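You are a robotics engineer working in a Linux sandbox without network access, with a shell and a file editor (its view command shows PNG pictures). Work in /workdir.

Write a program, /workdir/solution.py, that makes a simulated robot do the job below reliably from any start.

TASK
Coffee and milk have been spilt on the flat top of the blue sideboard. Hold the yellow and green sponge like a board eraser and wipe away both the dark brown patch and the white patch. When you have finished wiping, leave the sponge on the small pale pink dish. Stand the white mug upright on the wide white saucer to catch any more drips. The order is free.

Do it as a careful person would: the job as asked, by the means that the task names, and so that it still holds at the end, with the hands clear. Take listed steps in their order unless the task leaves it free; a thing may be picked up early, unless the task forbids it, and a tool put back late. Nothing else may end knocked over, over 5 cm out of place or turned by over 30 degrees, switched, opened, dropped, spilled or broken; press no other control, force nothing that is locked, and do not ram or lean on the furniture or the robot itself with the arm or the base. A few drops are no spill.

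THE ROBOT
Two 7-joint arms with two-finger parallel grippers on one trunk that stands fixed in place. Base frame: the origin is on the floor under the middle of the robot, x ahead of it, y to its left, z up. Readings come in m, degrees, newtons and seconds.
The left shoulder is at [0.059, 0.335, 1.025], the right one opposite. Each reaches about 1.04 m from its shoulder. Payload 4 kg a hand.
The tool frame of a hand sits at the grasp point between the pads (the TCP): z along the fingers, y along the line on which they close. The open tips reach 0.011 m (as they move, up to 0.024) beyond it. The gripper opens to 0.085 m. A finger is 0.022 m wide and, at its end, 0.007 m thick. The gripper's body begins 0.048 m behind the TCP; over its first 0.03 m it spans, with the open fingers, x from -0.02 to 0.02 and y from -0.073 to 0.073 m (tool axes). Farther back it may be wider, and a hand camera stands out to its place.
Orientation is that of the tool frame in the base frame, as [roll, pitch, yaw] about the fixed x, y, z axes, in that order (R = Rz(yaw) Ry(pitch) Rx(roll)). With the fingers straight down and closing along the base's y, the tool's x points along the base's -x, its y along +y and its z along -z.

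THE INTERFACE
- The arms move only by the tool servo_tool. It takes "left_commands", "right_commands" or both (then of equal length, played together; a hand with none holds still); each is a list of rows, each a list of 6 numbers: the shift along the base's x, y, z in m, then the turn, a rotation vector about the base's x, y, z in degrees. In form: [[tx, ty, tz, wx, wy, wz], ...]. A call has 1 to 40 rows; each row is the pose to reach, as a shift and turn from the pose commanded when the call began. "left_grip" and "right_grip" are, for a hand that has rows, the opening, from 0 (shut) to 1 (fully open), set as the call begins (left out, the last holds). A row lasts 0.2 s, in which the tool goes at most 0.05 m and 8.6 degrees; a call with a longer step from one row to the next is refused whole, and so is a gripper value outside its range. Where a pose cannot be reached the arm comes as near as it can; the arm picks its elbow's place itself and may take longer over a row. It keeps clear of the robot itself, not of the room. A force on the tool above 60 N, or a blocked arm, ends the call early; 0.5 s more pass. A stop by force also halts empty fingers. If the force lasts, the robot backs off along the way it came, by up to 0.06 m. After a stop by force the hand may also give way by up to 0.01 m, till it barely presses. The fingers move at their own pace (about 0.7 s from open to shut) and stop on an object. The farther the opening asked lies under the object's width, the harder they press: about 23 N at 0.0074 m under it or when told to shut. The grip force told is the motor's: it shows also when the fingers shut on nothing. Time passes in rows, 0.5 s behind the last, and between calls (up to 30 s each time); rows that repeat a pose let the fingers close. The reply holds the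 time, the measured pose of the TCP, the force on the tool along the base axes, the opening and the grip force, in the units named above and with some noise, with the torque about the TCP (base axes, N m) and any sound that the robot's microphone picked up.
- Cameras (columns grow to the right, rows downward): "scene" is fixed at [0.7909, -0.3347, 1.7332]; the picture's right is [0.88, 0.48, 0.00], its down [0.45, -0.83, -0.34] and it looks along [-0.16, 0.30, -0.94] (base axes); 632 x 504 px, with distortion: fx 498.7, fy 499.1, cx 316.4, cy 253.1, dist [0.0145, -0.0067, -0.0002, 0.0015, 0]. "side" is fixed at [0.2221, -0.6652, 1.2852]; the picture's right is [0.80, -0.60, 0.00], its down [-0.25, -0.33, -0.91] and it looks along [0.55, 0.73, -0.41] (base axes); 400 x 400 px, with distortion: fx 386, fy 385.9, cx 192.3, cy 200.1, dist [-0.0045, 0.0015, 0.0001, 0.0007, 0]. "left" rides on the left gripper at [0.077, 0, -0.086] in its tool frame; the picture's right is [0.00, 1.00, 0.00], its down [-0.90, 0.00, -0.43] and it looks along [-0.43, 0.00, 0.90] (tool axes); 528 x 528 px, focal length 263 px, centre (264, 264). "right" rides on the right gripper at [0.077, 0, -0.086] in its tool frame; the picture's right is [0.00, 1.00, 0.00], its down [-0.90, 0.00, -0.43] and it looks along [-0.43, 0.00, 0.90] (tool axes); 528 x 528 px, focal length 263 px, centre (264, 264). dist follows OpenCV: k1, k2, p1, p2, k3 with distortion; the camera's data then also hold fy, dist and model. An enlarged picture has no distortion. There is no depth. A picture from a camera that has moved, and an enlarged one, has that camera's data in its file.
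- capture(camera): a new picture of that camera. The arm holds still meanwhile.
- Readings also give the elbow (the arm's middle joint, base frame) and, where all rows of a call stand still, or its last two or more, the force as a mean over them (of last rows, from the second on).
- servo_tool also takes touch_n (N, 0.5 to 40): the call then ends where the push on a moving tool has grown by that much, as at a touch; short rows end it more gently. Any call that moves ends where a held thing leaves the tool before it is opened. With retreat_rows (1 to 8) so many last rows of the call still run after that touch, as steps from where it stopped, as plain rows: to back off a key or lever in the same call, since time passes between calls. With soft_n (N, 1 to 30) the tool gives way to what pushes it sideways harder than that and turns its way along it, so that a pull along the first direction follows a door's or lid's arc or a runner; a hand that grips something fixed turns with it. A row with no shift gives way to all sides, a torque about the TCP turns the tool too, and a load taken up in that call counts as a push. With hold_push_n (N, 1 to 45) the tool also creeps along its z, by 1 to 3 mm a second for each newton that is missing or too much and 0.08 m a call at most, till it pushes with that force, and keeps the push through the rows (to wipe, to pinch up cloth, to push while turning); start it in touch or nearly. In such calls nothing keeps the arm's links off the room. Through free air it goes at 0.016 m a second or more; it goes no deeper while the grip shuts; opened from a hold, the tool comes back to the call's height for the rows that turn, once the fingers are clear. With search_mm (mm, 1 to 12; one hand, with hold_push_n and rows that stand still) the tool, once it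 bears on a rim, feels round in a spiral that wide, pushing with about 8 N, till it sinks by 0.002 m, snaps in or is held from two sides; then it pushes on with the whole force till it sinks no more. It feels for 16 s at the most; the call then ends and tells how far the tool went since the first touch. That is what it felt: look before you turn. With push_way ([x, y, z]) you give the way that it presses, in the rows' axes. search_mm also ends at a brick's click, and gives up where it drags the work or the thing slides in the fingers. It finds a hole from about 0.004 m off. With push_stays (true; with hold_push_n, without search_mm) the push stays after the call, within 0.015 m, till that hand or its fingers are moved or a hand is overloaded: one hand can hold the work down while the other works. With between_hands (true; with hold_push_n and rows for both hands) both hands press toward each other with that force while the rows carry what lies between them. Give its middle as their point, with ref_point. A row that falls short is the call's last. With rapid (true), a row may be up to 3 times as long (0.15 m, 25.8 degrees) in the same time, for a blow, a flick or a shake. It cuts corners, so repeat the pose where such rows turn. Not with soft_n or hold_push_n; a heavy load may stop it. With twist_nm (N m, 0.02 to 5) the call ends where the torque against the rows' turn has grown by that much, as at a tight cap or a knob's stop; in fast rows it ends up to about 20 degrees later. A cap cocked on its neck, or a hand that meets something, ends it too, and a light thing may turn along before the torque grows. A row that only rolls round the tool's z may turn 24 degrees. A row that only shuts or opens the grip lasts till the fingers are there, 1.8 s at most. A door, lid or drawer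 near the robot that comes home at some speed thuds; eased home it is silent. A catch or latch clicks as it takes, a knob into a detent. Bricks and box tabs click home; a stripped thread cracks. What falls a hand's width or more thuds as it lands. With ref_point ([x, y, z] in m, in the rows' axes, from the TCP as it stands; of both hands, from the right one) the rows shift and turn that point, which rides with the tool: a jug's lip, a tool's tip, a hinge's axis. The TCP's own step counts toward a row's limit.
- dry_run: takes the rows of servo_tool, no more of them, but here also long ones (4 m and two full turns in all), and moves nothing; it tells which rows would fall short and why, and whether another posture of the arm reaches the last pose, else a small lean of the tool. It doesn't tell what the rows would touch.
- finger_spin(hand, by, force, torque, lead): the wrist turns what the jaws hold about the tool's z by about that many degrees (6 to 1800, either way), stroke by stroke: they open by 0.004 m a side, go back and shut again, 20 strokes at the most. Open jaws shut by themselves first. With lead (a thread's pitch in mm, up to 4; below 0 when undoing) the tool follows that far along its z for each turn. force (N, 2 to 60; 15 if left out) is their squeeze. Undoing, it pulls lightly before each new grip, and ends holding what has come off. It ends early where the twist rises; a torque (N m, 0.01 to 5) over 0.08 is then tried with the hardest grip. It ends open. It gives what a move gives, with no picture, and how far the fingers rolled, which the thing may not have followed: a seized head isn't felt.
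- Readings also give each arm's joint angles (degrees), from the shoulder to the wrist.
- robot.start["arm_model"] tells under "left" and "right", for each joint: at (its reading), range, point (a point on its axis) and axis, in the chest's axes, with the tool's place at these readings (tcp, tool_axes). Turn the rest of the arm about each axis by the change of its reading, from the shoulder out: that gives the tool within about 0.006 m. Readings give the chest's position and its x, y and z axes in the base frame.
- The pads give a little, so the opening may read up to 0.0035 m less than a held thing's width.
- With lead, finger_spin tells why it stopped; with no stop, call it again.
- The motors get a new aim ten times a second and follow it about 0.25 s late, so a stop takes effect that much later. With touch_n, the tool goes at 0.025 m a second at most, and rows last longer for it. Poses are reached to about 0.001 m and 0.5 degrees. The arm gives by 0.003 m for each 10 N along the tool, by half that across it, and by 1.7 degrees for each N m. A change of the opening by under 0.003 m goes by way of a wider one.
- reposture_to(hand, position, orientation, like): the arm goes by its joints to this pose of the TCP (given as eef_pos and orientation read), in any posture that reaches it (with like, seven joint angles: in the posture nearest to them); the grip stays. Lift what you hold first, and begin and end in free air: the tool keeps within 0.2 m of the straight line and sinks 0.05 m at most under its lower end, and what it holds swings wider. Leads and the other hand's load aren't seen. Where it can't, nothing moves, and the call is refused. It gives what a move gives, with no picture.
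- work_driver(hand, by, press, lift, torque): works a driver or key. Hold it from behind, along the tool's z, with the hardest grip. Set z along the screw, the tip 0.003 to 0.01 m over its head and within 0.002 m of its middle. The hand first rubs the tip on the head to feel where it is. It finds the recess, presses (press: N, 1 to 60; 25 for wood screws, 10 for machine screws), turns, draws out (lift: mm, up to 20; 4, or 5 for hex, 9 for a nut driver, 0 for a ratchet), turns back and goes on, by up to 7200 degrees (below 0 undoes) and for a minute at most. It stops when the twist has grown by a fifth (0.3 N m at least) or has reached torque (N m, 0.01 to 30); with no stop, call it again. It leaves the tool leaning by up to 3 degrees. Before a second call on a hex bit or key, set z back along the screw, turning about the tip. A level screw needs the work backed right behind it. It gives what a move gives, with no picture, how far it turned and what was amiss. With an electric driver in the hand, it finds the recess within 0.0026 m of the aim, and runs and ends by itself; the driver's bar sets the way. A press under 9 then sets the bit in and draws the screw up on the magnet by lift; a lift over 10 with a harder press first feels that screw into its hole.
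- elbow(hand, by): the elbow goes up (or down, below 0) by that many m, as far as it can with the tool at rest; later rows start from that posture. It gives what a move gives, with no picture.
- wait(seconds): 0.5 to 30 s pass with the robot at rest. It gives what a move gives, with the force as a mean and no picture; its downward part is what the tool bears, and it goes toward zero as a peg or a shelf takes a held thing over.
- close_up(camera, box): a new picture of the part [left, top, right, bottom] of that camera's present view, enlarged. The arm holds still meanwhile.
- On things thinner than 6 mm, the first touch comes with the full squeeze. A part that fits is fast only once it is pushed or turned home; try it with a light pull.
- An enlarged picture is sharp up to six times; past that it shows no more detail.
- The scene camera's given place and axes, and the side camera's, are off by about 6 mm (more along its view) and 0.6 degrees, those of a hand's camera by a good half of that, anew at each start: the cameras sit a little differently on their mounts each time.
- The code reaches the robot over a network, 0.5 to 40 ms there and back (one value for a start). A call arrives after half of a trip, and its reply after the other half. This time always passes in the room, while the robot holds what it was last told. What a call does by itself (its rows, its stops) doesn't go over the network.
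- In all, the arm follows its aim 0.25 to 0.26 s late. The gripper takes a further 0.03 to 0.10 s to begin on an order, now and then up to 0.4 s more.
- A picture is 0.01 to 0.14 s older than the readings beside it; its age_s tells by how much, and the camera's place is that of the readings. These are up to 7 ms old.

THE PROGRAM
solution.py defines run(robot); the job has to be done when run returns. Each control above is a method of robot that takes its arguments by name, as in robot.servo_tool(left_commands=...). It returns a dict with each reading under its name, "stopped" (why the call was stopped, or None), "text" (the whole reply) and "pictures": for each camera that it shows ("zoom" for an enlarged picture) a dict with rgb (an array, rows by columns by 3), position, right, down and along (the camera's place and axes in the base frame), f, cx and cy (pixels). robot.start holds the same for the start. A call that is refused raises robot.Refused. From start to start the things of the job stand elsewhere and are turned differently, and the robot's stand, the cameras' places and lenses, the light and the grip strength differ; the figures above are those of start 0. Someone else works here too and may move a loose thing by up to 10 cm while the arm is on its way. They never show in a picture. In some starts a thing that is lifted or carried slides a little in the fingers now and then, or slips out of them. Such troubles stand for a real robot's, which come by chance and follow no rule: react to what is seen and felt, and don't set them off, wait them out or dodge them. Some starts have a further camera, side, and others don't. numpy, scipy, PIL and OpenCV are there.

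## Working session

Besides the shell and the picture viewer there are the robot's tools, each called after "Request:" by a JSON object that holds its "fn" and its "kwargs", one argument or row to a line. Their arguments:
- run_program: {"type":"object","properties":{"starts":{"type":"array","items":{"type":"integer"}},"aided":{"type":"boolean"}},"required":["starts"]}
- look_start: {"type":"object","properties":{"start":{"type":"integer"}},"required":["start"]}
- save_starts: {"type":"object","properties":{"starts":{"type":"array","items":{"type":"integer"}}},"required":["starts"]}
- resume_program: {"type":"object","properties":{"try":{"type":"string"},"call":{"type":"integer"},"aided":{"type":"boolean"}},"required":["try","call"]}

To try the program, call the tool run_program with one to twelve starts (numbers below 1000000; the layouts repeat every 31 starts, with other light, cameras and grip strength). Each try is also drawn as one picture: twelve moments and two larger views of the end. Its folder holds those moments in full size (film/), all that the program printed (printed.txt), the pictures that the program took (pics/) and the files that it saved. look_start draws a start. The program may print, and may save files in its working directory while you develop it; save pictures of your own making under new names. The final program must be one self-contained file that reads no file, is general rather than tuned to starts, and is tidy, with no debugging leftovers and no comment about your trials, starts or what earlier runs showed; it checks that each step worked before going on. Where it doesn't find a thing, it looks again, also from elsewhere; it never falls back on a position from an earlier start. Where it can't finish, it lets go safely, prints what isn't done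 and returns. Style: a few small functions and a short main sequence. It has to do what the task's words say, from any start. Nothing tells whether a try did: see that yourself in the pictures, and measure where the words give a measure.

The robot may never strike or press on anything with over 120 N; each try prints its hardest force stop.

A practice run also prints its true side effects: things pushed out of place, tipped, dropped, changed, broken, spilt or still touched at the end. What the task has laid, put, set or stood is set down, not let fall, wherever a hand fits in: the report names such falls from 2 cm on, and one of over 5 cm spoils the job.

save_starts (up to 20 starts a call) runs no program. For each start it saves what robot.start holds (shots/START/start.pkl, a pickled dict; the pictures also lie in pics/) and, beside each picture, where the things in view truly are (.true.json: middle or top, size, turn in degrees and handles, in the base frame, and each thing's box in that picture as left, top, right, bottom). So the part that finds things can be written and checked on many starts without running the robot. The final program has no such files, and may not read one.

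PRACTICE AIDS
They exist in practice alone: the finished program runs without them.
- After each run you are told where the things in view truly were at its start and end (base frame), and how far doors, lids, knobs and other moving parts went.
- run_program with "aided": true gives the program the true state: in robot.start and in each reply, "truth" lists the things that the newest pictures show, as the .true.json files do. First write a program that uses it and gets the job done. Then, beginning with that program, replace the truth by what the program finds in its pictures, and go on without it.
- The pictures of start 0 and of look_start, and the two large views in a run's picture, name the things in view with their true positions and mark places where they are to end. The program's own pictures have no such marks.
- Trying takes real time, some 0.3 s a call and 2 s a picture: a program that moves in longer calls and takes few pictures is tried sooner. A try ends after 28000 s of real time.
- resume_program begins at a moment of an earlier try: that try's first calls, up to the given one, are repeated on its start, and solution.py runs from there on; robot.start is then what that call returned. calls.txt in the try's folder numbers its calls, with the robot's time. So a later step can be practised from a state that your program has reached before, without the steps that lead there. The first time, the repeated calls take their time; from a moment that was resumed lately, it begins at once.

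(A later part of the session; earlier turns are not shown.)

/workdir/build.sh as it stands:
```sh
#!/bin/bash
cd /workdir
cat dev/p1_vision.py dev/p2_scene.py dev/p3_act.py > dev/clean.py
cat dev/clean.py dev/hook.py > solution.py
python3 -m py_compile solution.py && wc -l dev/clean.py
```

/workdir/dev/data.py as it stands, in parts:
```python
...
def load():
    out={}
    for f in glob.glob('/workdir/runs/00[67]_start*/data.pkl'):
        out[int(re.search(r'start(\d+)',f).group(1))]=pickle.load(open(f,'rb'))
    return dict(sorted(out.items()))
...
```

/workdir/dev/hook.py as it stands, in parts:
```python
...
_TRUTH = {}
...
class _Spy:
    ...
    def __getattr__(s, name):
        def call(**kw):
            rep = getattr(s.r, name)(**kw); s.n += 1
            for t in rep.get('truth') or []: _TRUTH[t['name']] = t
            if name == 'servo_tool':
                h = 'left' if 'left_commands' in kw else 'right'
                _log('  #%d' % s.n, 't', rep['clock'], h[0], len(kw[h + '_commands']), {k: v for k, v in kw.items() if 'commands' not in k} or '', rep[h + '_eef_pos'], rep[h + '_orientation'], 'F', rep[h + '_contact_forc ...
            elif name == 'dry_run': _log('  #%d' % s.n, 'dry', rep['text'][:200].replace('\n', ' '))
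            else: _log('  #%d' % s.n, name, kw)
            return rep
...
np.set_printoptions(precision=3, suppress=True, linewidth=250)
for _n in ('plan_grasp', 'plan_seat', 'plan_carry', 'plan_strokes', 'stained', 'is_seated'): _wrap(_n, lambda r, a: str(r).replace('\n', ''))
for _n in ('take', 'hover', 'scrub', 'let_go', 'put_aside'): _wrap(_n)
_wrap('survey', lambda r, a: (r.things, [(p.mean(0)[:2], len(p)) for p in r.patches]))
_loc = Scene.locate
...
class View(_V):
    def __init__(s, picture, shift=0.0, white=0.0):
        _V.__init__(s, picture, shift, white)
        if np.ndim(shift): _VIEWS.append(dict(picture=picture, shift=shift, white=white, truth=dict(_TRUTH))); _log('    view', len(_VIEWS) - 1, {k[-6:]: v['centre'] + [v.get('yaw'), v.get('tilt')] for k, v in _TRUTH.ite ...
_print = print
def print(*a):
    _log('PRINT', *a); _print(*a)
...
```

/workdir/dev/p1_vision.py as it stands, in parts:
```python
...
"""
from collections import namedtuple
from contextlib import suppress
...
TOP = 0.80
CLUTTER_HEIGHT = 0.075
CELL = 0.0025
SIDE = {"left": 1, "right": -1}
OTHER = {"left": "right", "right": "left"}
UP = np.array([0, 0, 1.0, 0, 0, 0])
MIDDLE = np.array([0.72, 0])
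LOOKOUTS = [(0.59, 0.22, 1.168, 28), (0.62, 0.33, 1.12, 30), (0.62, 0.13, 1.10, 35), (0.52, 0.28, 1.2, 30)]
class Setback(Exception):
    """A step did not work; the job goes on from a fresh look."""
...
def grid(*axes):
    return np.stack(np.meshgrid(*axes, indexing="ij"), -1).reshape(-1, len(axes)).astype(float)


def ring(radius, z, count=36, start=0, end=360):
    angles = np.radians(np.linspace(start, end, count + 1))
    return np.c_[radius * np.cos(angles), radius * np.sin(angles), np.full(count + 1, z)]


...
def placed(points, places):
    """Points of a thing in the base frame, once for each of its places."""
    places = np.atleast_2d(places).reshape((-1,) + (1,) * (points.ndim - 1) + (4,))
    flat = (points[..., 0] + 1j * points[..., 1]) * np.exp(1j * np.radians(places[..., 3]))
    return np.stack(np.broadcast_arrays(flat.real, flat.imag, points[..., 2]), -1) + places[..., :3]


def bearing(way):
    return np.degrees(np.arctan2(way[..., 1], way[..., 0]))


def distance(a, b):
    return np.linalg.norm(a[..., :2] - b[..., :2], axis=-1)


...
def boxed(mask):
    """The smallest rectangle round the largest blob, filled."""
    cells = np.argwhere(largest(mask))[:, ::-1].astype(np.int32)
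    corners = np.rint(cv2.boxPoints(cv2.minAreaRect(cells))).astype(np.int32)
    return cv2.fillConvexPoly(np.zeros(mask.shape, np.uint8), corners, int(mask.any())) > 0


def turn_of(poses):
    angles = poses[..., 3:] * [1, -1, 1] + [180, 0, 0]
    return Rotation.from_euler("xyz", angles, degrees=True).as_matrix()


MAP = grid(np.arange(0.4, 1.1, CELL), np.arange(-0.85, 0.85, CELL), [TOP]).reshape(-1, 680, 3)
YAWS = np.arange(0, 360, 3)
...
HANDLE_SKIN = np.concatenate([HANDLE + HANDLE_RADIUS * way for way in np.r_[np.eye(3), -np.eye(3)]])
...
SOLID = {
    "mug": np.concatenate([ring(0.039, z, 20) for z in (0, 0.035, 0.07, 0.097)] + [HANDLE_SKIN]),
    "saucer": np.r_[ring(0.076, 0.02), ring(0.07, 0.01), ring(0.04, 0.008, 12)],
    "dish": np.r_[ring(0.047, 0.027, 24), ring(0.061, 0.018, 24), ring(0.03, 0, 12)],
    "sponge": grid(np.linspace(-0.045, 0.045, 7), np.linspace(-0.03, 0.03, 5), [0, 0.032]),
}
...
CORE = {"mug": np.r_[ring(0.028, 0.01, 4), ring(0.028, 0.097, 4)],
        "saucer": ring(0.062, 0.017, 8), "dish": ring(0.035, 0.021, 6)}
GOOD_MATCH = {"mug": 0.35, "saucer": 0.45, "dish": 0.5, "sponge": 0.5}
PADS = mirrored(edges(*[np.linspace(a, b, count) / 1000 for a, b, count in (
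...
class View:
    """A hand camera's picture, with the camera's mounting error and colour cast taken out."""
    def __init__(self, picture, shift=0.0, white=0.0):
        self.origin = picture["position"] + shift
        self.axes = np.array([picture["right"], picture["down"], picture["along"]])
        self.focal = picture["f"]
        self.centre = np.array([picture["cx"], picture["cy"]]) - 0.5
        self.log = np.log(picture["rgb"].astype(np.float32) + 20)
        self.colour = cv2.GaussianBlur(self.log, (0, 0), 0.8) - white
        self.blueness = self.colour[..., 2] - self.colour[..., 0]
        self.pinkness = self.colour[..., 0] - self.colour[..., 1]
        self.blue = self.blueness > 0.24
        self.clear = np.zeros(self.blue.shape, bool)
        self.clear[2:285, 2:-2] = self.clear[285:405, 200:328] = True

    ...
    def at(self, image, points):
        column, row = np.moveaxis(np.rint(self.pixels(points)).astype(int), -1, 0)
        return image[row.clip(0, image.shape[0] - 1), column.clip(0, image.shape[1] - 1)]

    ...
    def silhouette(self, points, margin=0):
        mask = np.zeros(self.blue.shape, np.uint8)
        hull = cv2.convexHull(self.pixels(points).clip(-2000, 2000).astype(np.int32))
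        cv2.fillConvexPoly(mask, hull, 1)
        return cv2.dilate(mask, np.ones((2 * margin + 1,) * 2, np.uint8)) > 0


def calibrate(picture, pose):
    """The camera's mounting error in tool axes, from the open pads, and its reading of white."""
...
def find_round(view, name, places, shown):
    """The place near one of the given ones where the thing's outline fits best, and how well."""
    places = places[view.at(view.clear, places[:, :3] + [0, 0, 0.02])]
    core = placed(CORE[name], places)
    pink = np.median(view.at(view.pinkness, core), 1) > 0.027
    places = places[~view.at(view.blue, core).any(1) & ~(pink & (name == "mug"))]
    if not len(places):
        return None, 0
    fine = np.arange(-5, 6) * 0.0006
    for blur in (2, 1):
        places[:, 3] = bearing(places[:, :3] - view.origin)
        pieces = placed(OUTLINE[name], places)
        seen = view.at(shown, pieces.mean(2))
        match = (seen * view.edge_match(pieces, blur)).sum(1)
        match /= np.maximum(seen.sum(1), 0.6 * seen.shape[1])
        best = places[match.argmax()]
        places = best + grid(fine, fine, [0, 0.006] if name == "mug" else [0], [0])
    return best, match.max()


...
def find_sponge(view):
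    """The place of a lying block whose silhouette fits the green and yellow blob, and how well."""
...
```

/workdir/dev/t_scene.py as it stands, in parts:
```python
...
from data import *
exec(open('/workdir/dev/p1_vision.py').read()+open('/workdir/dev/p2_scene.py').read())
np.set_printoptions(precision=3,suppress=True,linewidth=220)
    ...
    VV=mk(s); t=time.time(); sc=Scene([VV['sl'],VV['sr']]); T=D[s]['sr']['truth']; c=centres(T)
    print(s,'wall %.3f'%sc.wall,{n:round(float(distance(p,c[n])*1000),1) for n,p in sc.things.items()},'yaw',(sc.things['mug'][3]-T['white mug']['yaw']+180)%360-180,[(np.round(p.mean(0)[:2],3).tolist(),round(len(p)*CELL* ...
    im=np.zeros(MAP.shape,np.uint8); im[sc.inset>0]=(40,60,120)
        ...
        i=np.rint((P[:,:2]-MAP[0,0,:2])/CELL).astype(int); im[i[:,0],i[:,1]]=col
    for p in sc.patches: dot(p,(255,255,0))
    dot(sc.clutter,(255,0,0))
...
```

View /workdir/m0.png

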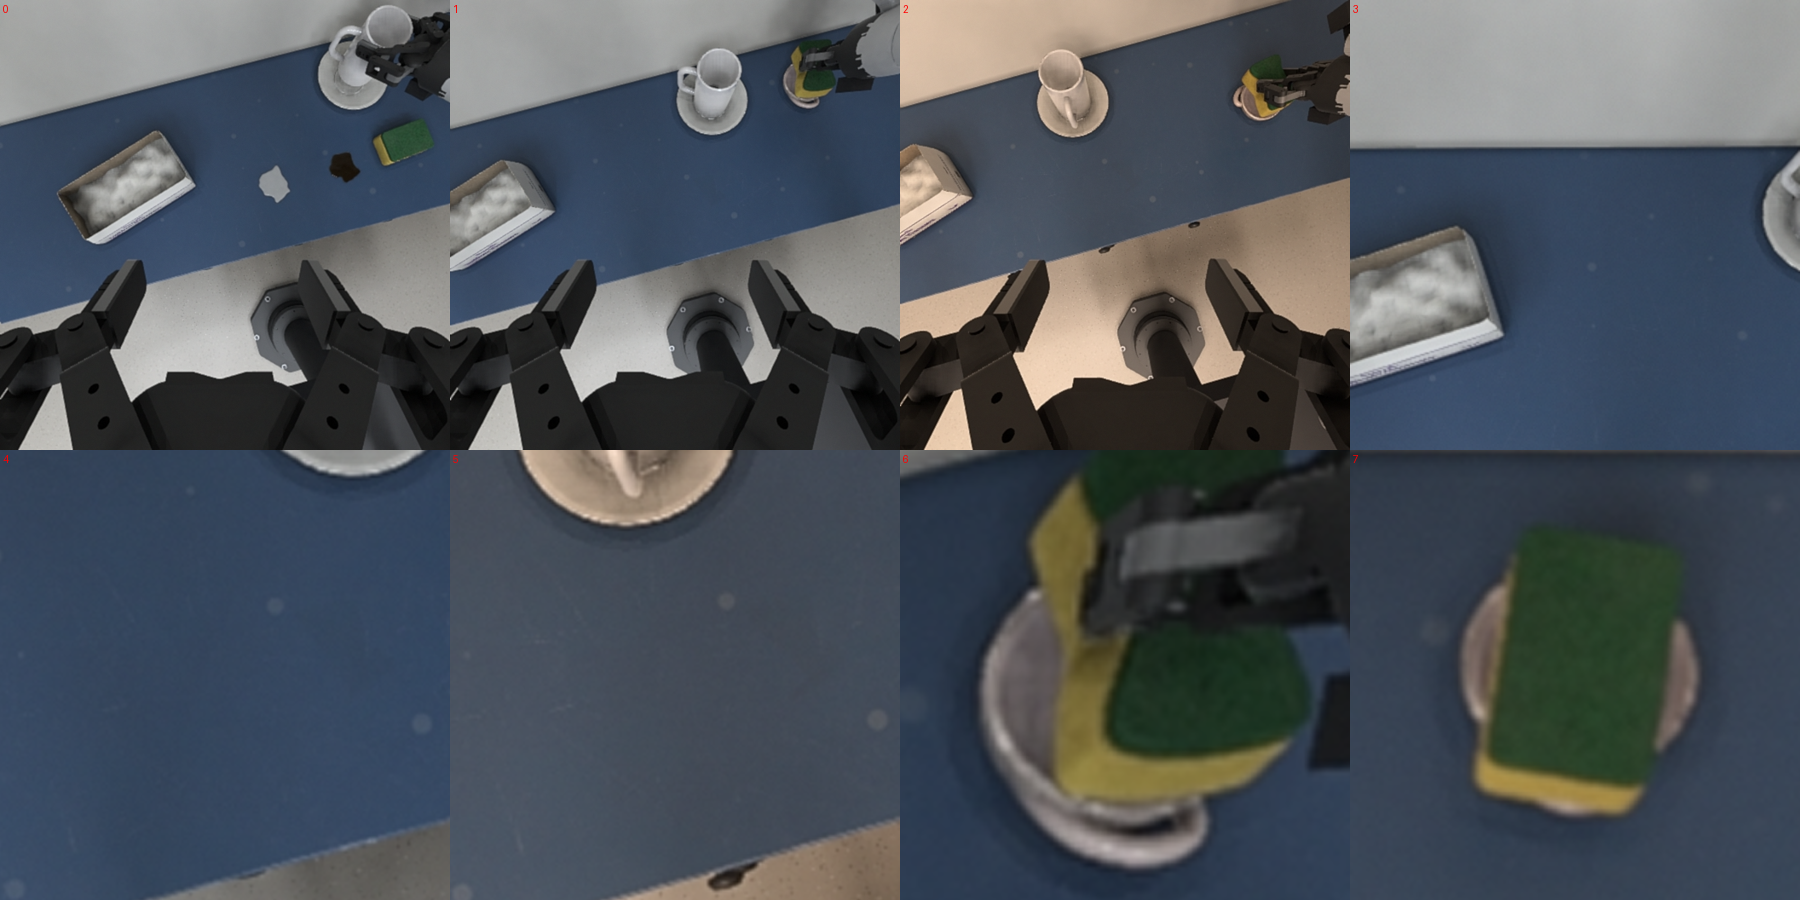

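```bash
cd /workdir && python3 - <<'EOF'
def sub(s,a,b,n=1):
    assert s.count(a)>=1,a
    return s.replace(a,b)
s=open('dev/p1_vision.py').read()
s=sub(s,'''        self.pinkness = self.colour[..., 0] - self.colour[..., 1]
        self.blue = self.blueness > 0.24
''','''        self.blue = self.blueness > 0.24
        self.pink = (self.colour[..., 0] - self.colour[..., 1] > 0.027) & (self.blueness > -0.12)
''')
s=sub(s,'''    pink = np.median(view.at(view.pinkness, core), 1) > 0.027
    places = places[~view.at(view.blue, core).any(1) & ~(pink & (name == "mug"))]
''','''    pink = view.at(shown & view.pink, core).sum(1) > view.at(shown & ~view.pink, core).sum(1)
    places = places[~view.at(view.blue, core).any(1) & (pink == (name == "dish"))]
''')
s=sub(s,'''grid(fine, fine, [0, 0.006] if name == "mug" else [0], [0])''','grid(fine, fine, [0], [0])')
s=sub(s,'"dish": ring(0.035, 0.021, 6)}','"dish": ring(0.039, 0.021, 16)}')
s=sub(s,'GOOD_MATCH = {"mug": 0.35, "saucer": 0.45, "dish": 0.5, "sponge": 0.5}','''GOOD_MATCH = {"mug": 0.33, "saucer": 0.4, "dish": 0.3, "sponge": 0.5}
SUPPORT = {"mug": "saucer", "sponge": "dish"}
SEAT = {"mug": 0.006, "sponge": 0.026}''')
open('dev/p1_vision.py','w').write(s)
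EOF
cat > dev/p2_scene.py <<'EOF'


class Scene:
    """What the views show: the top, the wall, the things of the job, the patches and clutter."""

    def __init__(self, views):
        self.views, self.things, self.patches = views, {}, {}
        self.clutter, self.handle_votes = np.zeros((0, 3)), 0
        blue = np.any([view.at(view.blue & view.clear, MAP) for view in views], 0)
        top = boxed(ndimage.binary_opening(blue, iterations=3))
        if top.sum() * CELL ** 2 < 0.15:
            raise Setback("the blue top is not in view")
        self.wall = MAP[top][:, 0].max() - 0.005
        self.inset = ndimage.distance_transform_edt(top) * CELL
        for name in ("sponge", "saucer", "mug", "dish"):
            self.locate(name, views)
        if "sponge" in self.things and self.things["sponge"][2] > TOP + 0.014:
            self.things.setdefault("dish", np.r_[self.things["sponge"][:2], TOP, 0])
        self.sort_rest(~blue & (self.inset > 0.015))

    def shown(self, view, names=SOLID, margin=3):
        """The part of the picture that neither the fingers nor the named things cover."""
        covers = [view.silhouette(placed(SOLID[name], place)[0], margin)
                  for name, place in self.things.items() if name in names]
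        return view.clear & ~np.any(covers, 0)

    def foot(self, name, spots):
        """The height at which a thing stands at these spots: raised on its saucer or dish."""
        support = self.things.get(SUPPORT.get(name))
        return TOP if support is None else TOP + SEAT[name] * (distance(spots, support) < 0.04)

    def seat(self, name):
        return np.r_[self.things[SUPPORT[name]][:2], TOP + SEAT[name]]

    def obstacles(self, but):
        solids = [placed(SOLID[name], place)[0] for name, place in self.things.items() if name != but]
        return np.concatenate(solids + [self.clutter])

    def locate(self, name, views, within=None):
        """Find a thing, anywhere or near its last place; tell whether it was found."""
        spots = np.pad(MAP[self.inset > 0], ((0, 0), (0, 1)))
        if within:
            spots = spots[distance(spots, self.things[name]) < within]
        spots[:, 2] = self.foot(name, spots)
        found = []
        for view in views:
            shown = self.shown(view, set(SUPPORT) - {name}, 2)
            place, match = find_sponge(view) if name == "sponge" else find_round(view, name, spots, shown)
            if match > GOOD_MATCH[name] and distance(spots, place).min() < 0.005:
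                found.append((match ** 2 / np.linalg.norm(place[:3] - view.origin), view, place))
        if not found:
            return False
        best = max(found, key=lambda entry: entry[0])[2].copy()
        weights, views, places = zip(*[entry for entry in found if distance(entry[2], best) < 0.02])
        best[:3] = np.average(places, 0, weights)[:3]
        if name == "mug":
            self.handle_votes += sum(map(handle_match, views, places))
            best[3] = YAWS[self.handle_votes.argmax()]
        self.things[name] = best
        return True

    def sort_rest(self, odd):
        """Sort what is neither blue nor a known thing: large is clutter, small is a patch."""
        shown = [(view, self.shown(view)) for view in self.views]
        odd &= np.any([view.at(mask, MAP) for view, mask in shown], 0)
        pale = np.any([view.at(mask & (view.colour[..., 0] > -0.6), MAP) for view, mask in shown], 0)
        lids = MAP + [0, 0, CLUTTER_HEIGHT]
        tall = np.any([view.at(mask & ~view.blue, lids) for view, mask in shown], 0)
        blobs, count = ndimage.label(ndimage.binary_opening(odd, iterations=2))
        for blob in sorted((blobs == label + 1 for label in range(count)), key=np.sum):
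            area = blob.sum() * CELL ** 2
            if area > 0.007:
                box = boxed(blob & tall)
                rim = lids[box & ~ndimage.binary_erosion(box)][::3]
                lid = lids[::8, ::8][box[::8, ::8]]
                self.clutter = np.r_[self.clutter, lid, rim, rim - [0, 0, 0.04]]
            elif area > 0.0005:
                self.patches["milk" if pale[blob].mean() > 0.5 else "coffee"] = MAP[blob]

    def is_stained(self, patch, views):
        return any((view.at(~view.blue & self.shown(view), patch)).sum() > 10 for view in views)

    def is_seated(self, name):
        found = name in self.things and SUPPORT[name] in self.things
        return found and distance(self.things[name], self.seat(name)) < (0.012 if name == "mug" else 0.018)
EOF
cat > dev/p3_act.py <<'EOF'


# ---------------------------------------------------------------- planning

HAND = np.array([[[-11, 42.5, -30], [11, 55, 12]], [[-20, 44, -60], [20, 75, -25]],
                 [[-20, 32, -60], [20, 75, -36]], [[-20, -75, -100], [20, 75, -47]],
                 [[-38, -38, -100], [38, 38, -78]], [[-56, -20, -150], [98, 20, -85]],
                 [[-47, -47, -350], [47, 47, -100]]]) / 1000
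BULK = {"mug": np.array([[[-39, -18, 0], [39, 18, 97]], [[-18, -39, 0], [18, 39, 97]],
                         [[-31, -31, 0], [31, 31, 97]], [[39, -6, 20], [76, 6, 89]]]) / 1000,
        "sponge": np.array([[[-48, -36, -6], [48, 36, 50]]]) / 1000}
HEADINGS = np.arange(-90, 91, 5)
LEANS = {"mug": np.arange(10, 81, 5), "sponge": np.arange(0, 51, 5)}
HOLD = {"mug": 0.083, "sponge": 0.032}
SQUEEZE = {"mug": 0.066, "sponge": 0.041}
Grip = namedtuple("Grip", "hand name height lean yaw")


def gap(poses, boxes, obstacles, wall):
    """For each pose, the least gap from its boxes (mirrored in y) to the obstacles and the wall."""
    turns = turn_of(poses)
    local = (obstacles - poses[:, None, :3]) @ turns
    local[..., 1] = abs(local[..., 1])
    corners = np.concatenate([grid(*box.T) for box in boxes])
    ahead = np.r_[corners, corners * [1, -1, 1]] @ turns[:, 0].T + poses[:, 0]
    gaps = [np.maximum(low - local, local - high).max(2).min(1) for low, high in boxes]
    return np.min(gaps + [wall - ahead.max(0)], 0)


def wrist(poses):
    return poses[..., :3] - 0.31 * turn_of(poses)[..., 2]


def strain(hand, poses, obstacles, wall, grip=None):
    """How awkward each pose is: 1 or more where it is out of reach or touches something."""
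    shoulder = np.array([0.059, 0.335 * SIDE[hand], 1.025])
    spare = 0.735 - np.linalg.norm(wrist(poses) - shoulder, axis=1)
    askew = poses[:, 5] - bearing(poses[:, :3] - shoulder)
    room = gap(poses, HAND[1:] if grip else HAND, obstacles, wall)
    if grip:
        loads = poses * [1, 1, 1, 0, 0, 1] + [0, 0, -grip.height, 180, 0, grip.yaw]
        room = np.minimum(room, gap(loads, BULK[grip.name], obstacles, wall + 0.005))
    return np.exp(-spare / 0.015) + np.exp(-room / 0.006) + (askew / 200) ** 2


def holding_at(spots, height, leans, headings=HEADINGS):
    """Hand poses that hold a thing upright with its foot at each of the spots."""
    return np.concatenate([grid([x], [y], [z + height], [0], leans, headings) for x, y, z in spots])


def backed(pose, way):
    """The pose drawn back along the fingers; from 0.1 m on, also raised above all things."""
    back = pose - np.r_[way * turn_of(pose)[:, 2], 0, 0, 0]
    back[2] = max(back[2], TOP + 0.15 * (way >= 0.1))
    return back


def grasps(scene, name, hand, goals):
    """Ways to take a thing with their costs, which count the goals to be reached with it."""
    x, y, _, yaw = scene.things[name]
    foot, others, leans = scene.foot(name, scene.things[name]), scene.obstacles(name), LEANS[name]
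    z = foot + HOLD[name]
    if name == "mug":
        poses, own = grid([x], [y], [z, z + 0.005], [0], leans, HEADINGS), HANDLE_SKIN
    else:
        headings = (yaw + np.r_[-20:21:5, 160:201:5] + 180) % 360 - 180
        poses = grid([x], [y], [z], [0, -8, 8, -15, 15], leans, headings[abs(headings) < 115])
        own = SOLID[name]
    cost = strain(hand, poses, np.r_[others, placed(own, [x, y, foot, yaw])[0]], scene.wall)
    poses, cost = poses[cost < 1], cost[cost < 1]
    cost += ((poses[:, 4] - 30) / 120) ** 2 + abs(poses[:, 3]) / 8 + 40 * (poses[:, 2] - z)
    for goal in goals:
        there = strain(hand, holding_at([goal], HOLD[name], leans), others, scene.wall)
        there = there.reshape(len(leans), -1).min(1)
        cost += np.interp(poses[:, 4], leans, np.where(there < 1, there, 3))
    return [(value, hand, pose) for value, pose in zip(cost, poses)]


def plan_grasp(arms, scene, name, hands, goals):
    ways = [way for hand in hands for way in grasps(scene, name, hand, goals)]
    ways.sort(key=lambda way: way[0])
    for _, hand, pose in ways[:5] + ways[5:100:5]:
        if arms.can_reach(hand, backed(pose, 0.11), pose, pose + 0.03 * UP):
            return hand, pose
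    raise Setback(f"no hand gets at the {name}")


def plan_seat(scene, grip, spots, avoid=()):
    """The hand pose that best sets the held thing down on one of the spots, or None."""
    poses = holding_at(spots, grip.height, [grip.lean], HEADINGS[::2])
    obstacles = np.concatenate([scene.obstacles(grip.name), *avoid])
    cost = np.maximum(strain(grip.hand, poses + 0.025 * UP, obstacles, scene.wall, grip),
                      strain(grip.hand, poses, obstacles, scene.wall))
    best = (cost + 9 * (cost > 1) + 3 * distance(poses, MIDDLE)).argmin()
    return poses[best] if cost[best] <= 1 else None


def plan_carry(scene, grip, start, goal):
    """The lowest way, straight or with one bend, on which hand and load pass all things."""
    obstacles, ways = scene.obstacles(grip.name), []
    aside = np.r_[np.cross(goal[:3] - start[:3], UP[:3]), 0, 0, 0] / (distance(start, goal) + 0.01)
    for lift, bend in grid([0.03, 0.045, 0.06, 0.09, 0.125], [0, -0.04, 0.04, -0.09, 0.09, -0.15, 0.15]):
        way = np.array([start, (start + goal) / 2 + bend * aside, goal])
        way[:, 2] = TOP + grip.height + lift
        cost = strain(grip.hand, between(way, 0.02), obstacles, scene.wall, grip)
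        ways.append((cost.max() + cost.mean() + 20 * lift + 2 * abs(bend), cost.max(), way))
    _, worst, way = min(ways, key=lambda entry: entry[0])
    if worst > 2:
        raise Setback(f"there is no free way for the {grip.name}")
    return way


def plan_strokes(scene, grip, patch):
    """The turning points of strokes across the patch, in three lanes, as wide as there is room."""
    middle, scales, plans = (patch.min(0) + patch.max(0)) / 2, np.linspace(1, 0, 9), []
    for heading in HEADINGS[::2]:
        along, across, _ = abs(placed(patch - middle, [0, 0, 0, -heading])[0]).max(0)
        ends = grid([-1, 0, 1], [-1, 1], [0]) * [max(along - 0.025, 0.01), across + 0.012, 0]
        spots = placed(ends[:, None] * scales[:, None], np.r_[middle, heading]).reshape(-1, 3)
        poses = holding_at(spots, grip.height, [grip.lean], [heading])
        cost = strain(grip.hand, poses, scene.obstacles(grip.name), scene.wall, grip)
        widest = (cost.reshape(len(ends), -1) < 0.4).argmax(1)
        chosen = widest + np.arange(len(ends)) * len(scales)
        if cost[chosen].max() < 0.4:
            plans.append((cost[chosen].mean() - scales[widest].sum(), poses[chosen]))
    if not plans:
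        raise Setback("the sponge, as it is held, does not get at a patch")
    return min(plans, key=lambda plan: plan[0])[1]


# ---------------------------------------------------------------- moving

def span(change):
    """The size of a change of pose, with 150 degrees counted as 1 m."""
    return max(np.linalg.norm(change[:3]), np.linalg.norm(change[3:]) / 150)


def between(poses, step):
    """The poses after the first, with more put in so that no step is longer than given."""
    poses = np.array(poses)
    poses[:, 5] = np.unwrap(poses[:, 5], period=360)
    return np.concatenate([np.linspace(a, b, int(span(b - a) / step) + 2)[1:]
                           for a, b in zip(poses, poses[1:])])


def rows(start, poses):
    turns = Rotation.from_matrix(turn_of(poses) @ turn_of(start).T).as_rotvec(degrees=True)
    return np.c_[poses[:, :3] - start[:3], turns].tolist()


class Arms:
    """The robot, moved by poses; every call is checked for a stop and for a lost load."""

    def __init__(self, robot):
        self.robot, self.readings, self.grip, self.cameras = robot, robot.start, None, {}
        self.aim = {hand: self.pose(hand) for hand in SIDE}

    def pose(self, hand):
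        roll, pitch, yaw = self.readings[hand + "_orientation"]
        return np.r_[self.readings[hand + "_eef_pos"], roll % 360 - 180, -pitch, yaw]

    def can_reach(self, hand, *poses):
        reply = self.robot.dry_run(**{hand + "_commands": rows(self.aim[hand], np.array(poses))})
        return "every row is in reach" in reply["text"]

    def send(self, hand, poses, **options):
        commands = {hand + "_commands": rows(self.aim[hand], poses)}
        self.readings = self.robot.servo_tool(**commands, **options)
        stopped = self.readings["stopped"]
        self.aim[hand] = self.pose(hand) if stopped else poses[-1].copy()
        if self.grip and self.readings[self.grip.hand + "_grip_force"] < 1.5:
            name, self.grip = self.grip.name, None
            raise Setback(f"the {name} is not in the fingers")
        if stopped and "touch_n" not in options:
            raise Setback(stopped)
        return bool(stopped)

    def follow(self, hand, poses, step, **options):
        """Go through the poses; with touch_n, tell whether something was touched on the way."""
        path = between([self.aim[hand], *poses, poses[-1], poses[-1]], step)
        return any(self.send(hand, part, **options) for part in np.array_split(path, len(path) // 40 + 1))

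    def move(self, hand, *poses, step=0.04):
        """Go through the poses and make sure that the hand is at the last one."""
        for way, allowed in ((poses, 0.003), (poses[-1:], 0.01)):
            self.follow(hand, way, step)
            if span((self.pose(hand) - poses[-1]) * [1, 1, 1, 0.4, 0.4, 0.4]) < allowed:
                return
            self.aim[hand] = self.pose(hand)
        raise Setback(f"the {hand} hand fell short of its aim")

    def set_opening(self, hand, width):
        self.send(hand, np.tile(self.aim[hand], (6, 1)), **{hand + "_grip": width / 0.085})

    def make_way(self, busy, *poses):
        """Bring the other hand to where it is clear of the busy one's poses and sees them."""
        side, poses = -SIDE[busy], np.array([self.aim[busy], *poses])
        out = max((side * poses[:, 1]).max() + 0.36, (side * wrist(poses)[:, 1]).max() + 0.28)
        self.move(OTHER[busy], np.array([0.57, side * min(out, 0.65), 1.17, 0, 28, -15 * side]))

    def view(self, hand):
        picture, pose = self.robot.capture(camera=hand)["pictures"][hand], self.pose(hand)
        if hand not in self.cameras:
            self.cameras[hand] = calibrate(picture, pose)
        shift, white = self.cameras[hand]
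        return View(picture, turn_of(pose) @ shift, white)


# ---------------------------------------------------------------- steps

def turn_cameras_up(arms):
    """Start both hands on their half turn, in the sense that their wrists have room for."""
    for hand in SIDE:
        model = arms.robot.start["arm_model"][hand]
        heading = 90 * np.sign(model["at"][6] * model["axis"][6][2])
        arms.move(hand, np.r_[arms.pose(hand)[:2], 1.12, 0, 0, heading])


def survey(arms, patches):
    """Look over the top with both hands, from other places too while something is missing."""
    scenes = []
    for x, y, z, lean in LOOKOUTS:
        for hand in sorted(SIDE, key=lambda hand: SIDE[hand] * arms.aim[hand][1]):
            arms.move(hand, np.array([x, y * SIDE[hand], z, 0, lean, 0]))
        scenes.append(Scene([arms.view(hand) for hand in SIDE]))
        for name, patch in scenes[-1].patches.items():
            patches.setdefault(name, patch)
        if len(scenes[-1].things) == len(SOLID) and len(patches) == len(SPILLS):
            break
    return max(reversed(scenes), key=lambda scene: len(scene.things))


def look_closer(arms, scene, hand, name):
    if not scene.locate(name, [arms.view(hand)], within=0.02):
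        raise Setback(f"the {name} is no longer where it was")


def take(arms, scene, name, spots=()):
    """Grasp a thing so that it can reach the spots and its seat; look twice more on the way in."""
    if not {name, SUPPORT[name]} <= set(scene.things):
        raise Setback(f"the {name} or the {SUPPORT[name]} is not to be seen")
    goals = [*spots, scene.seat(name)]
    hand, grasp = plan_grasp(arms, scene, name, SIDE, goals)
    arms.make_way(hand, backed(grasp, 0.11))
    arms.move(hand, backed(grasp, 0.11))
    look_closer(arms, scene, hand, name)
    hand, grasp = plan_grasp(arms, scene, name, [hand], goals)
    arms.move(hand, backed(grasp, 0.11), backed(grasp, 0.06))
    look_closer(arms, scene, hand, name)
    grasp[:2] = scene.things[name][:2]
    if arms.follow(hand, [backed(grasp, 0.055), grasp], 0.01, touch_n=4):
        raise Setback(f"the open hand met something on its way to the {name}")
    yaw = scene.things[name][3] - grasp[5] if name == "mug" else 0
    arms.grip = Grip(hand, name, grasp[2] - scene.foot(name, grasp), grasp[4], yaw)
    arms.set_opening(hand, SQUEEZE[name])
    if grasp[3]:
        put_aside(arms, scene)


def carry(arms, scene, goal):
    """Bring the held thing to just above a pose."""
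    hand = arms.grip.hand
    way = plan_carry(scene, arms.grip, arms.aim[hand], goal)
    arms.make_way(hand, *way)
    arms.move(hand, *way, step=0.02)


def touch_down(arms):
    """Lower the held thing till it bears on something; tell how high above the top that is."""
    hand, name, height = arms.grip[:3]
    low = arms.aim[hand].copy()
    low[2] = TOP + height - 0.012
    arms.follow(hand, [low], 0.01, touch_n=3 if name == "mug" else 2)
    return arms.pose(hand)[2] - height - TOP


def let_go(arms):
    """Set down what is held, open the fingers and draw low hands back."""
    if arms.grip:
        with suppress(Setback):
            touch_down(arms)
    arms.grip = None
    for hand in SIDE:
        if arms.readings[hand + "_gripper_width"] < 0.082:
            arms.set_opening(hand, 0.085)
        pose = arms.aim[hand]
        if pose[2] < TOP + 0.145:
            arms.move(hand, backed(pose, 0.06), backed(pose, 0.11), step=0.015)


def put_aside(arms, scene):
    """Bring the held thing over a free spot near the middle, to be set down and taken anew."""
    spots = MAP[::16, ::16][scene.inset[::16, ::16] > 0.06]
    flat = [placed(SOLID[name], scene.things[name])[0] for name in SUPPORT.values() if name in scene.things]
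    avoid = [points + [0, 0, 0.03] for points in flat + [patch[::10] for patch in scene.patches.values()]]
    goal = plan_seat(scene, arms.grip, spots[distance(spots, MIDDLE) < 0.22], avoid)
    if goal is not None:
        carry(arms, scene, goal)
    raise Setback(f"the {arms.grip.name} has to be taken anew")


def hover(arms, scene):
    """Bring the held thing over its saucer or dish, following it if it has been moved."""
    grip = arms.grip
    for _ in range(4):
        seat = scene.seat(grip.name)
        goal = plan_seat(scene, grip, [seat])
        if goal is None:
            break
        carry(arms, scene, goal)
        arms.make_way(grip.hand)
        pose, view = arms.pose(grip.hand), arms.view(OTHER[grip.hand])
        scene.things[grip.name] = np.r_[pose[:2], pose[2] - grip.height, pose[5] + grip.yaw]
        scene.locate(SUPPORT[grip.name], [view], within=0.13)
        if distance(scene.seat(grip.name), seat) < 0.014:
            return view
    put_aside(arms, scene)


def scrub(arms, scene, patch):
    hand = arms.grip.hand
    strokes = plan_strokes(scene, arms.grip, patch)
    carry(arms, scene, strokes[0])
    if not -0.005 < touch_down(arms) < 0.014:
        raise Setback("the sponge does not lie flat on the top")
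    strokes[:, 2] = arms.aim[hand][2]
    arms.follow(hand, np.tile(strokes, (3, 1)), 0.016, hold_push_n=6, push_way=[0, 0, -1])
    arms.aim[hand][2] = arms.pose(hand)[2] - 0.002


def bring_mug(arms, scene):
    take(arms, scene, "mug")
    hover(arms, scene)


def wipe_and_bring_sponge(arms, scene, patches):
    """Wipe till nothing shows of the patches any more, and end over the dish."""
    take(arms, scene, "sponge", [patch.mean(0) for patch in patches])
    for _ in range(3):
        for patch in sorted(patches, key=lambda patch: -distance(patch.mean(0), scene.things["dish"])):
            scrub(arms, scene, patch)
        view = hover(arms, scene)
        patches = [patch for patch in patches if scene.is_stained(patch, [view])]
        if not patches:
            return


def left_to_do(scene, patches):
    """The names of what is not yet as the job wants it."""
    spills = [name for name in SPILLS if name not in patches or scene.is_stained(patches[name], scene.views)]
    return spills + [name for name in SUPPORT if not scene.is_seated(name)]


def run(robot):
    arms, patches, undone, tries = Arms(robot), {}, [*SPILLS, *SUPPORT], Counter()
    turn_cameras_up(arms)
    for _ in range(16):
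        try:
            let_go(arms)
            scene = survey(arms, patches)
            undone = left_to_do(scene, patches)
            stains = [patches[name] for name in undone if name in patches and tries["sponge"] < 5]
            if "mug" in undone and tries["mug"] < 6:
                tries["mug"] += 1
                bring_mug(arms, scene)
            elif stains or "sponge" in undone and tries["sponge"] < 8:
                tries["sponge"] += 1
                wipe_and_bring_sponge(arms, scene, stains)
            else:
                break
        except (Setback, robot.Refused) as trouble:
            print("Setback:", trouble)
    with suppress(Setback, robot.Refused):
        let_go(arms)
    print("Not done: " + ", ".join(undone) if undone else "Done.")
EOF
python3 - <<'EOF'
s=open('/workdir/dev/p1_vision.py').read()
s=s.replace('from collections import namedtuple','from collections import Counter, namedtuple').replace('UP = np','SPILLS = ("coffee", "milk")\nUP = np')
open('/workdir/dev/p1_vision.py','w').write(s)
s=open('/workdir/dev/hook.py').read()
s=s.replace(", 'stained', 'is_seated'):",", 'left_to_do', 'touch_down'):").replace("[(p.mean(0)[:2], len(p)) for p in r.patches]","[(n, p.mean(0)[:2], len(p)) for n, p in r.patches.items()]")
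s=s.replace("{k[-6:]: v['centre'] + [v.get('yaw'), v.get('tilt')] for k, v in _TRUTH.items()}","' '.join(k[-4:] + str(v['centre'] + ([v['yaw'], v['tilt']] if 'yaw' in v else [])).replace(' ', '') for k, v in _TRUTH.items() if 'drawer' not in k)")
s=s.replace(", '|', rep['text'].split('clock')[0].strip()[:300].replace('\\n', ' ')","")
open('/workdir/dev/hook.py','w').write(s)
s=open('/workdir/dev/t_scene.py').read()
s=s.replace("for p in sc.patches]","for p in sc.patches.values()],list(sc.patches)").replace("for p in sc.patches:","for p in sc.patches.values():")
open('/workdir/dev/t_scene.py','w').write(s)
EOF
./build.sh && python3 dev/t_scene.py | cut -c1-200
```

```text
686 dev/clean.py
0 wall 0.940 {'sponge': 0.9, 'saucer': 0.8, 'mug': 2.6, 'dish': 1.2} yaw 0.0 [([0.667, -0.047], 28), ([0.67, 0.11], 33)] ['coffee', 'milk'] 244 2.0
1 wall 0.945 {'sponge': 0.1, 'saucer': 1.1, 'mug': 3.5, 'dish': 2.1} yaw 1.0 [([0.668, -0.05], 24), ([0.67, 0.109], 30)] ['coffee', 'milk'] 240 1.8
2 wall 0.943 {'sponge': 2.0, 'saucer': 1.5, 'mug': 2.7, 'dish': 1.9} yaw -3.0 [([0.666, -0.05], 30), ([0.668, 0.108], 33)] ['coffee', 'milk'] 239 2.2
3 wall 0.943 {'sponge': 1.9, 'saucer': 2.0, 'mug': 3.4, 'dish': 2.6} yaw -2.0 [([0.667, -0.096], 25), ([0.668, 0.061], 28)] ['coffee', 'milk'] 241 2.0
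4 wall 0.940 {'sponge': 3.4, 'saucer': 3.1, 'mug': 6.3, 'dish': 4.4} yaw 1.0 [([0.665, -0.05], 25), ([0.669, 0.105], 28)] ['coffee', 'milk'] 246 1.8
5 wall 0.943 {'sponge': 4.8, 'saucer': 1.3, 'mug': 1.5, 'dish': 2.5} yaw -2.0 [([0.667, 0.001], 27), ([0.669, 0.158], 32)] ['coffee', 'milk'] 244 2.6
6 wall 0.990 {'sponge': 0.9, 'saucer': 3.3, 'mug': 5.0, 'dish': 2.0} yaw 2.0 [([0.715, -0.049], 29), ([0.714, 0.107], 30)] ['coffee', 'milk'] 246 2.4
7 wall 0.940 {'sponge': 0.7, 'saucer': 1.1, 'mug': 2.4, 'dish': 3.0} yaw 0.0 [([0.668, 0.001], 30), ([0.67, 0.158], 34)] ['coffee', 'milk'] 241 2.2
8 wall 0.943 {'sponge': 4.7, 'saucer': 2.0, 'mug': 3.2, 'dish': 5.3} yaw -2.0 [([0.667, 0.001], 27), ([0.668, 0.159], 31)] ['coffee', 'milk'] 241 2.3
9 wall 0.945 {'sponge': 1.0, 'saucer': 2.0, 'mug': 1.4, 'dish': 1.6} yaw 2.0 [([0.669, 0.002], 26), ([0.668, 0.157], 28)] ['coffee', 'milk'] 240 2.2
10 wall 0.948 {'sponge': 3.7, 'saucer': 3.9, 'mug': 3.2, 'dish': 5.1} yaw 0.0 [([0.67, -0.05], 27), ([0.672, 0.107], 31)] ['coffee', 'milk'] 242 2.2
11 wall 0.998 {'sponge': 2.2, 'saucer': 4.6, 'mug': 1.5, 'dish': 1.7} yaw 2.0 [([0.721, 0.001], 27), ([0.72, 0.157], 30)] ['coffee', 'milk'] 244 2.3
12 wall 0.995 {'sponge': 4.8, 'saucer': 2.2, 'mug': 1.8, 'dish': 1.3} yaw 1.0 [([0.719, -0.046], 27), ([0.721, 0.112], 31)] ['coffee', 'milk'] 246 3.2
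13 wall 1.003 {'sponge': 4.3, 'saucer': 3.0, 'mug': 0.7, 'dish': 6.8} yaw 0.0 [([0.72, -0.049], 27), ([0.721, 0.108], 32)] ['coffee', 'milk'] 243 3.4
14 wall 0.940 {'sponge': 1.2, 'saucer': 1.7, 'mug': 5.3, 'dish': 3.0} yaw -2.0 [([0.666, -0.099], 28), ([0.667, 0.059], 33)] ['coffee', 'milk'] 243 3.0
16 wall 0.945 {'sponge': 0.1, 'saucer': 0.9, 'mug': 0.3, 'dish': 1.8} yaw 0.0 [([0.668, -0.048], 24), ([0.668, 0.107], 27)] ['coffee', 'milk'] 243 2.8
17 wall 0.998 {'sponge': 1.4, 'saucer': 5.7, 'mug': 2.9, 'dish': 4.4} yaw 0.0 [([0.722, -0.097], 26), ([0.724, 0.06], 31)] ['coffee', 'milk'] 241 3.3
18 wall 0.948 {'sponge': 1.0, 'saucer': 0.9, 'mug': 1.0, 'dish': 3.0} yaw -1.0 [([0.668, -0.047], 29), ([0.67, 0.11], 31)] ['coffee', 'milk'] 236 2.6
19 wall 0.948 {'sponge': 1.6, 'saucer': 0.1, 'mug': 1.4, 'dish': 2.9} yaw 1.0 [([0.668, -0.046], 28), ([0.669, 0.109], 32)] ['coffee', 'milk'] 244 2.4
```

Request:
{"fn": "run_program", "kwargs": {
  "starts": [0,11,1,2,5,9],
  "aided": true
}}

```text
start 0: the program ran to its end; ended at 213 s after 91 calls; force stops 0; side effects: none; picture: runs/009_start0/film.png
truly, at the start (base frame, m): sponge middle [0.684, -0.175, 0.816]; shell dish middle [0.831, -0.312, 0.814], turned 166.0 degrees; white mug middle [0.842, 0.133, 0.849], turned 102.0 degrees; saucer middle [0.851, -0.111, 0.81], turned 156.0 degrees
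truly, at the end (base frame, m): sponge middle [0.838, -0.313, 0.842]; shell dish middle [0.831, -0.312, 0.814], turned 166.0 degrees; white mug middle [0.861, -0.093, 0.855], turned 58.0 degrees; saucer middle [0.851, -0.111, 0.81], turned 156.0 degrees; tissue box middle [0.729, 0.402, 0.836], turned -72.0 degrees
truly, parts that move: top wrapping sideboard drawer slides from 0 (shut) to 308 (open) mm: 0 at the start, 0 to 0 on the way, 0 at the end; middle wrapping sideboard drawer slides from 0 (shut) to 308 (open) mm: 0 at the start, 0 to 0 on the way, 0 at the end
Setback: the mug is no longer where it was
Setback: there is no free way for the mug
Done.

start 11: the program ran to its end; ended at 161 s after 66 calls; force stops 0; side effects: none; picture: runs/009_start11/film.png
truly, at the start (base frame, m): sponge middle [0.85, -0.135, 0.816]; shell dish middle [0.795, -0.315, 0.814], turned 60.0 degrees; white mug middle [0.818, 0.248, 0.849], turned 178.0 degrees; saucer middle [0.893, 0.063, 0.81], turned -40.0 degrees
truly, at the end (base frame, m): sponge middle [0.792, -0.324, 0.842]; shell dish middle [0.795, -0.315, 0.814], turned 60.0 degrees; white mug middle [0.88, 0.074, 0.855], turned 148.0 degrees; saucer middle [0.893, 0.063, 0.81], turned -40.0 degrees
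truly, parts that move: top wrapping sideboard drawer slides from 0 (shut) to 308 (open) mm: 0 at the start, 0 to 0 on the way, 0 at the end; middle wrapping sideboard drawer slides from 0 (shut) to 308 (open) mm: 0 at the start, 0 to 0 on the way, 0 at the end
Done.

start 1: the program ran to its end; ended at 229 s after 120 calls; force stops 0; side effects: none; picture: runs/009_start1/film.png
truly, at the start (base frame, m): sponge middle [0.652, -0.166, 0.816]; shell dish middle [0.654, -0.341, 0.814], turned 163.0 degrees; white mug middle [0.884, 0.168, 0.849], turned 137.0 degrees; saucer middle [0.83, -0.065, 0.81], turned 113.0 degrees
truly, at the end (base frame, m): sponge middle [0.658, -0.343, 0.842]; shell dish middle [0.654, -0.341, 0.814], turned 163.0 degrees; white mug middle [0.884, 0.168, 0.849], turned 137.0 degrees; saucer middle [0.83, -0.065, 0.81], turned 113.0 degrees; tissue box middle [0.729, 0.401, 0.836], turned -72.0 degrees
truly, parts that move: top wrapping sideboard drawer slides from 0 (shut) to 308 (open) mm: 0 at the start, 0 to 0 on the way, 0 at the end; middle wrapping sideboard drawer slides from 0 (shut) to 308 (open) mm: 0 at the start, 0 to 0 on the way, 0 at the end
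Setback: the mug is no longer where it was
Setback: the left hand fell short of its aim
Setback: the mug is no longer where it was
Setback: the mug is no longer where it was
Setback: the mug is no longer where it was
Setback: the mug is no longer where it was
Setback: the mug is no longer where it was
Not done: mug

start 2: the program ran to its end; ended at 176 s after 77 calls; force stops 0; side effects: none; picture: runs/009_start2/film.png
truly, at the start (base frame, m): sponge middle [0.654, -0.171, 0.816]; shell dish middle [0.658, -0.302, 0.814], turned 31.0 degrees; white mug middle [0.885, 0.322, 0.849], turned -84.0 degrees; saucer middle [0.83, 0.073, 0.81], turned -8.0 degrees
truly, at the end (base frame, m): sponge middle [0.654, -0.306, 0.842]; shell dish middle [0.658, -0.302, 0.814], turned 31.0 degrees; white mug middle [0.837, 0.057, 0.855], turned -64.0 degrees; saucer middle [0.83, 0.073, 0.81], turned -8.0 degrees; tissue box middle [0.729, 0.402, 0.836], turned -72.0 degrees
Setback: the mug is no longer where it was
Done.

start 5: the program ran to its end; ended at 161 s after 67 calls; force stops 0; side effects: none; picture: runs/009_start5/film.png
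truly, at the start (base frame, m): sponge middle [0.665, -0.257, 0.816]; shell dish middle [0.853, -0.124, 0.814], turned 162.0 degrees; white mug middle [0.838, 0.246, 0.849], turned 32.0 degrees; saucer middle [0.835, 0.075, 0.81], turned 88.0 degrees
truly, at the end (base frame, m): sponge middle [0.864, -0.128, 0.842]; shell dish middle [0.853, -0.124, 0.814], turned 162.0 degrees; white mug middle [0.854, 0.071, 0.855], turned -3.0 degrees; saucer middle [0.835, 0.075, 0.81], turned 88.0 degrees; tissue box middle [0.729, 0.451, 0.836], turned -72.0 degrees
truly, parts that move: top wrapping sideboard drawer slides from 0 (shut) to 308 (open) mm: 0 at the start, 0 to 0 on the way, 0 at the end; right wrapping sideboard door turns from 0 (shut) to 108 (open) degrees: 0 at the start, 0 to 0 on the way, 0 at the end; middle wrapping sideboard drawer slides from 0 (shut) to 308 (open) mm: 0 at the start, 0 to 0 on the way, 0 at the end
Done.

start 9: the program ran to its end; ended at 229 s after 115 calls; force stops 0; side effects: none; picture: runs/009_start9/film.png
truly, at the start (base frame, m): sponge middle [0.588, -0.314, 0.816]; shell dish middle [0.872, -0.34, 0.814], turned 19.0 degrees; white mug middle [0.904, 0.402, 0.849], turned 106.0 degrees; saucer middle [0.835, 0.142, 0.81], turned -126.0 degrees
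truly, at the end (base frame, m): sponge middle [0.866, -0.341, 0.842]; shell dish middle [0.872, -0.34, 0.814], turned 19.0 degrees; white mug middle [0.892, 0.345, 0.849], turned 105.0 degrees; saucer middle [0.835, 0.142, 0.81], turned -126.0 degrees; tissue box middle [0.729, 0.451, 0.836], turned -72.0 degrees
Setback: the mug is no longer where it was
Setback: the mug is no longer where it was
Setback: the mug is no longer where it was
Setback: the mug is no longer where it was
Setback: the mug is no longer where it was
Setback: the mug is no longer where it was
Not done: mug
```

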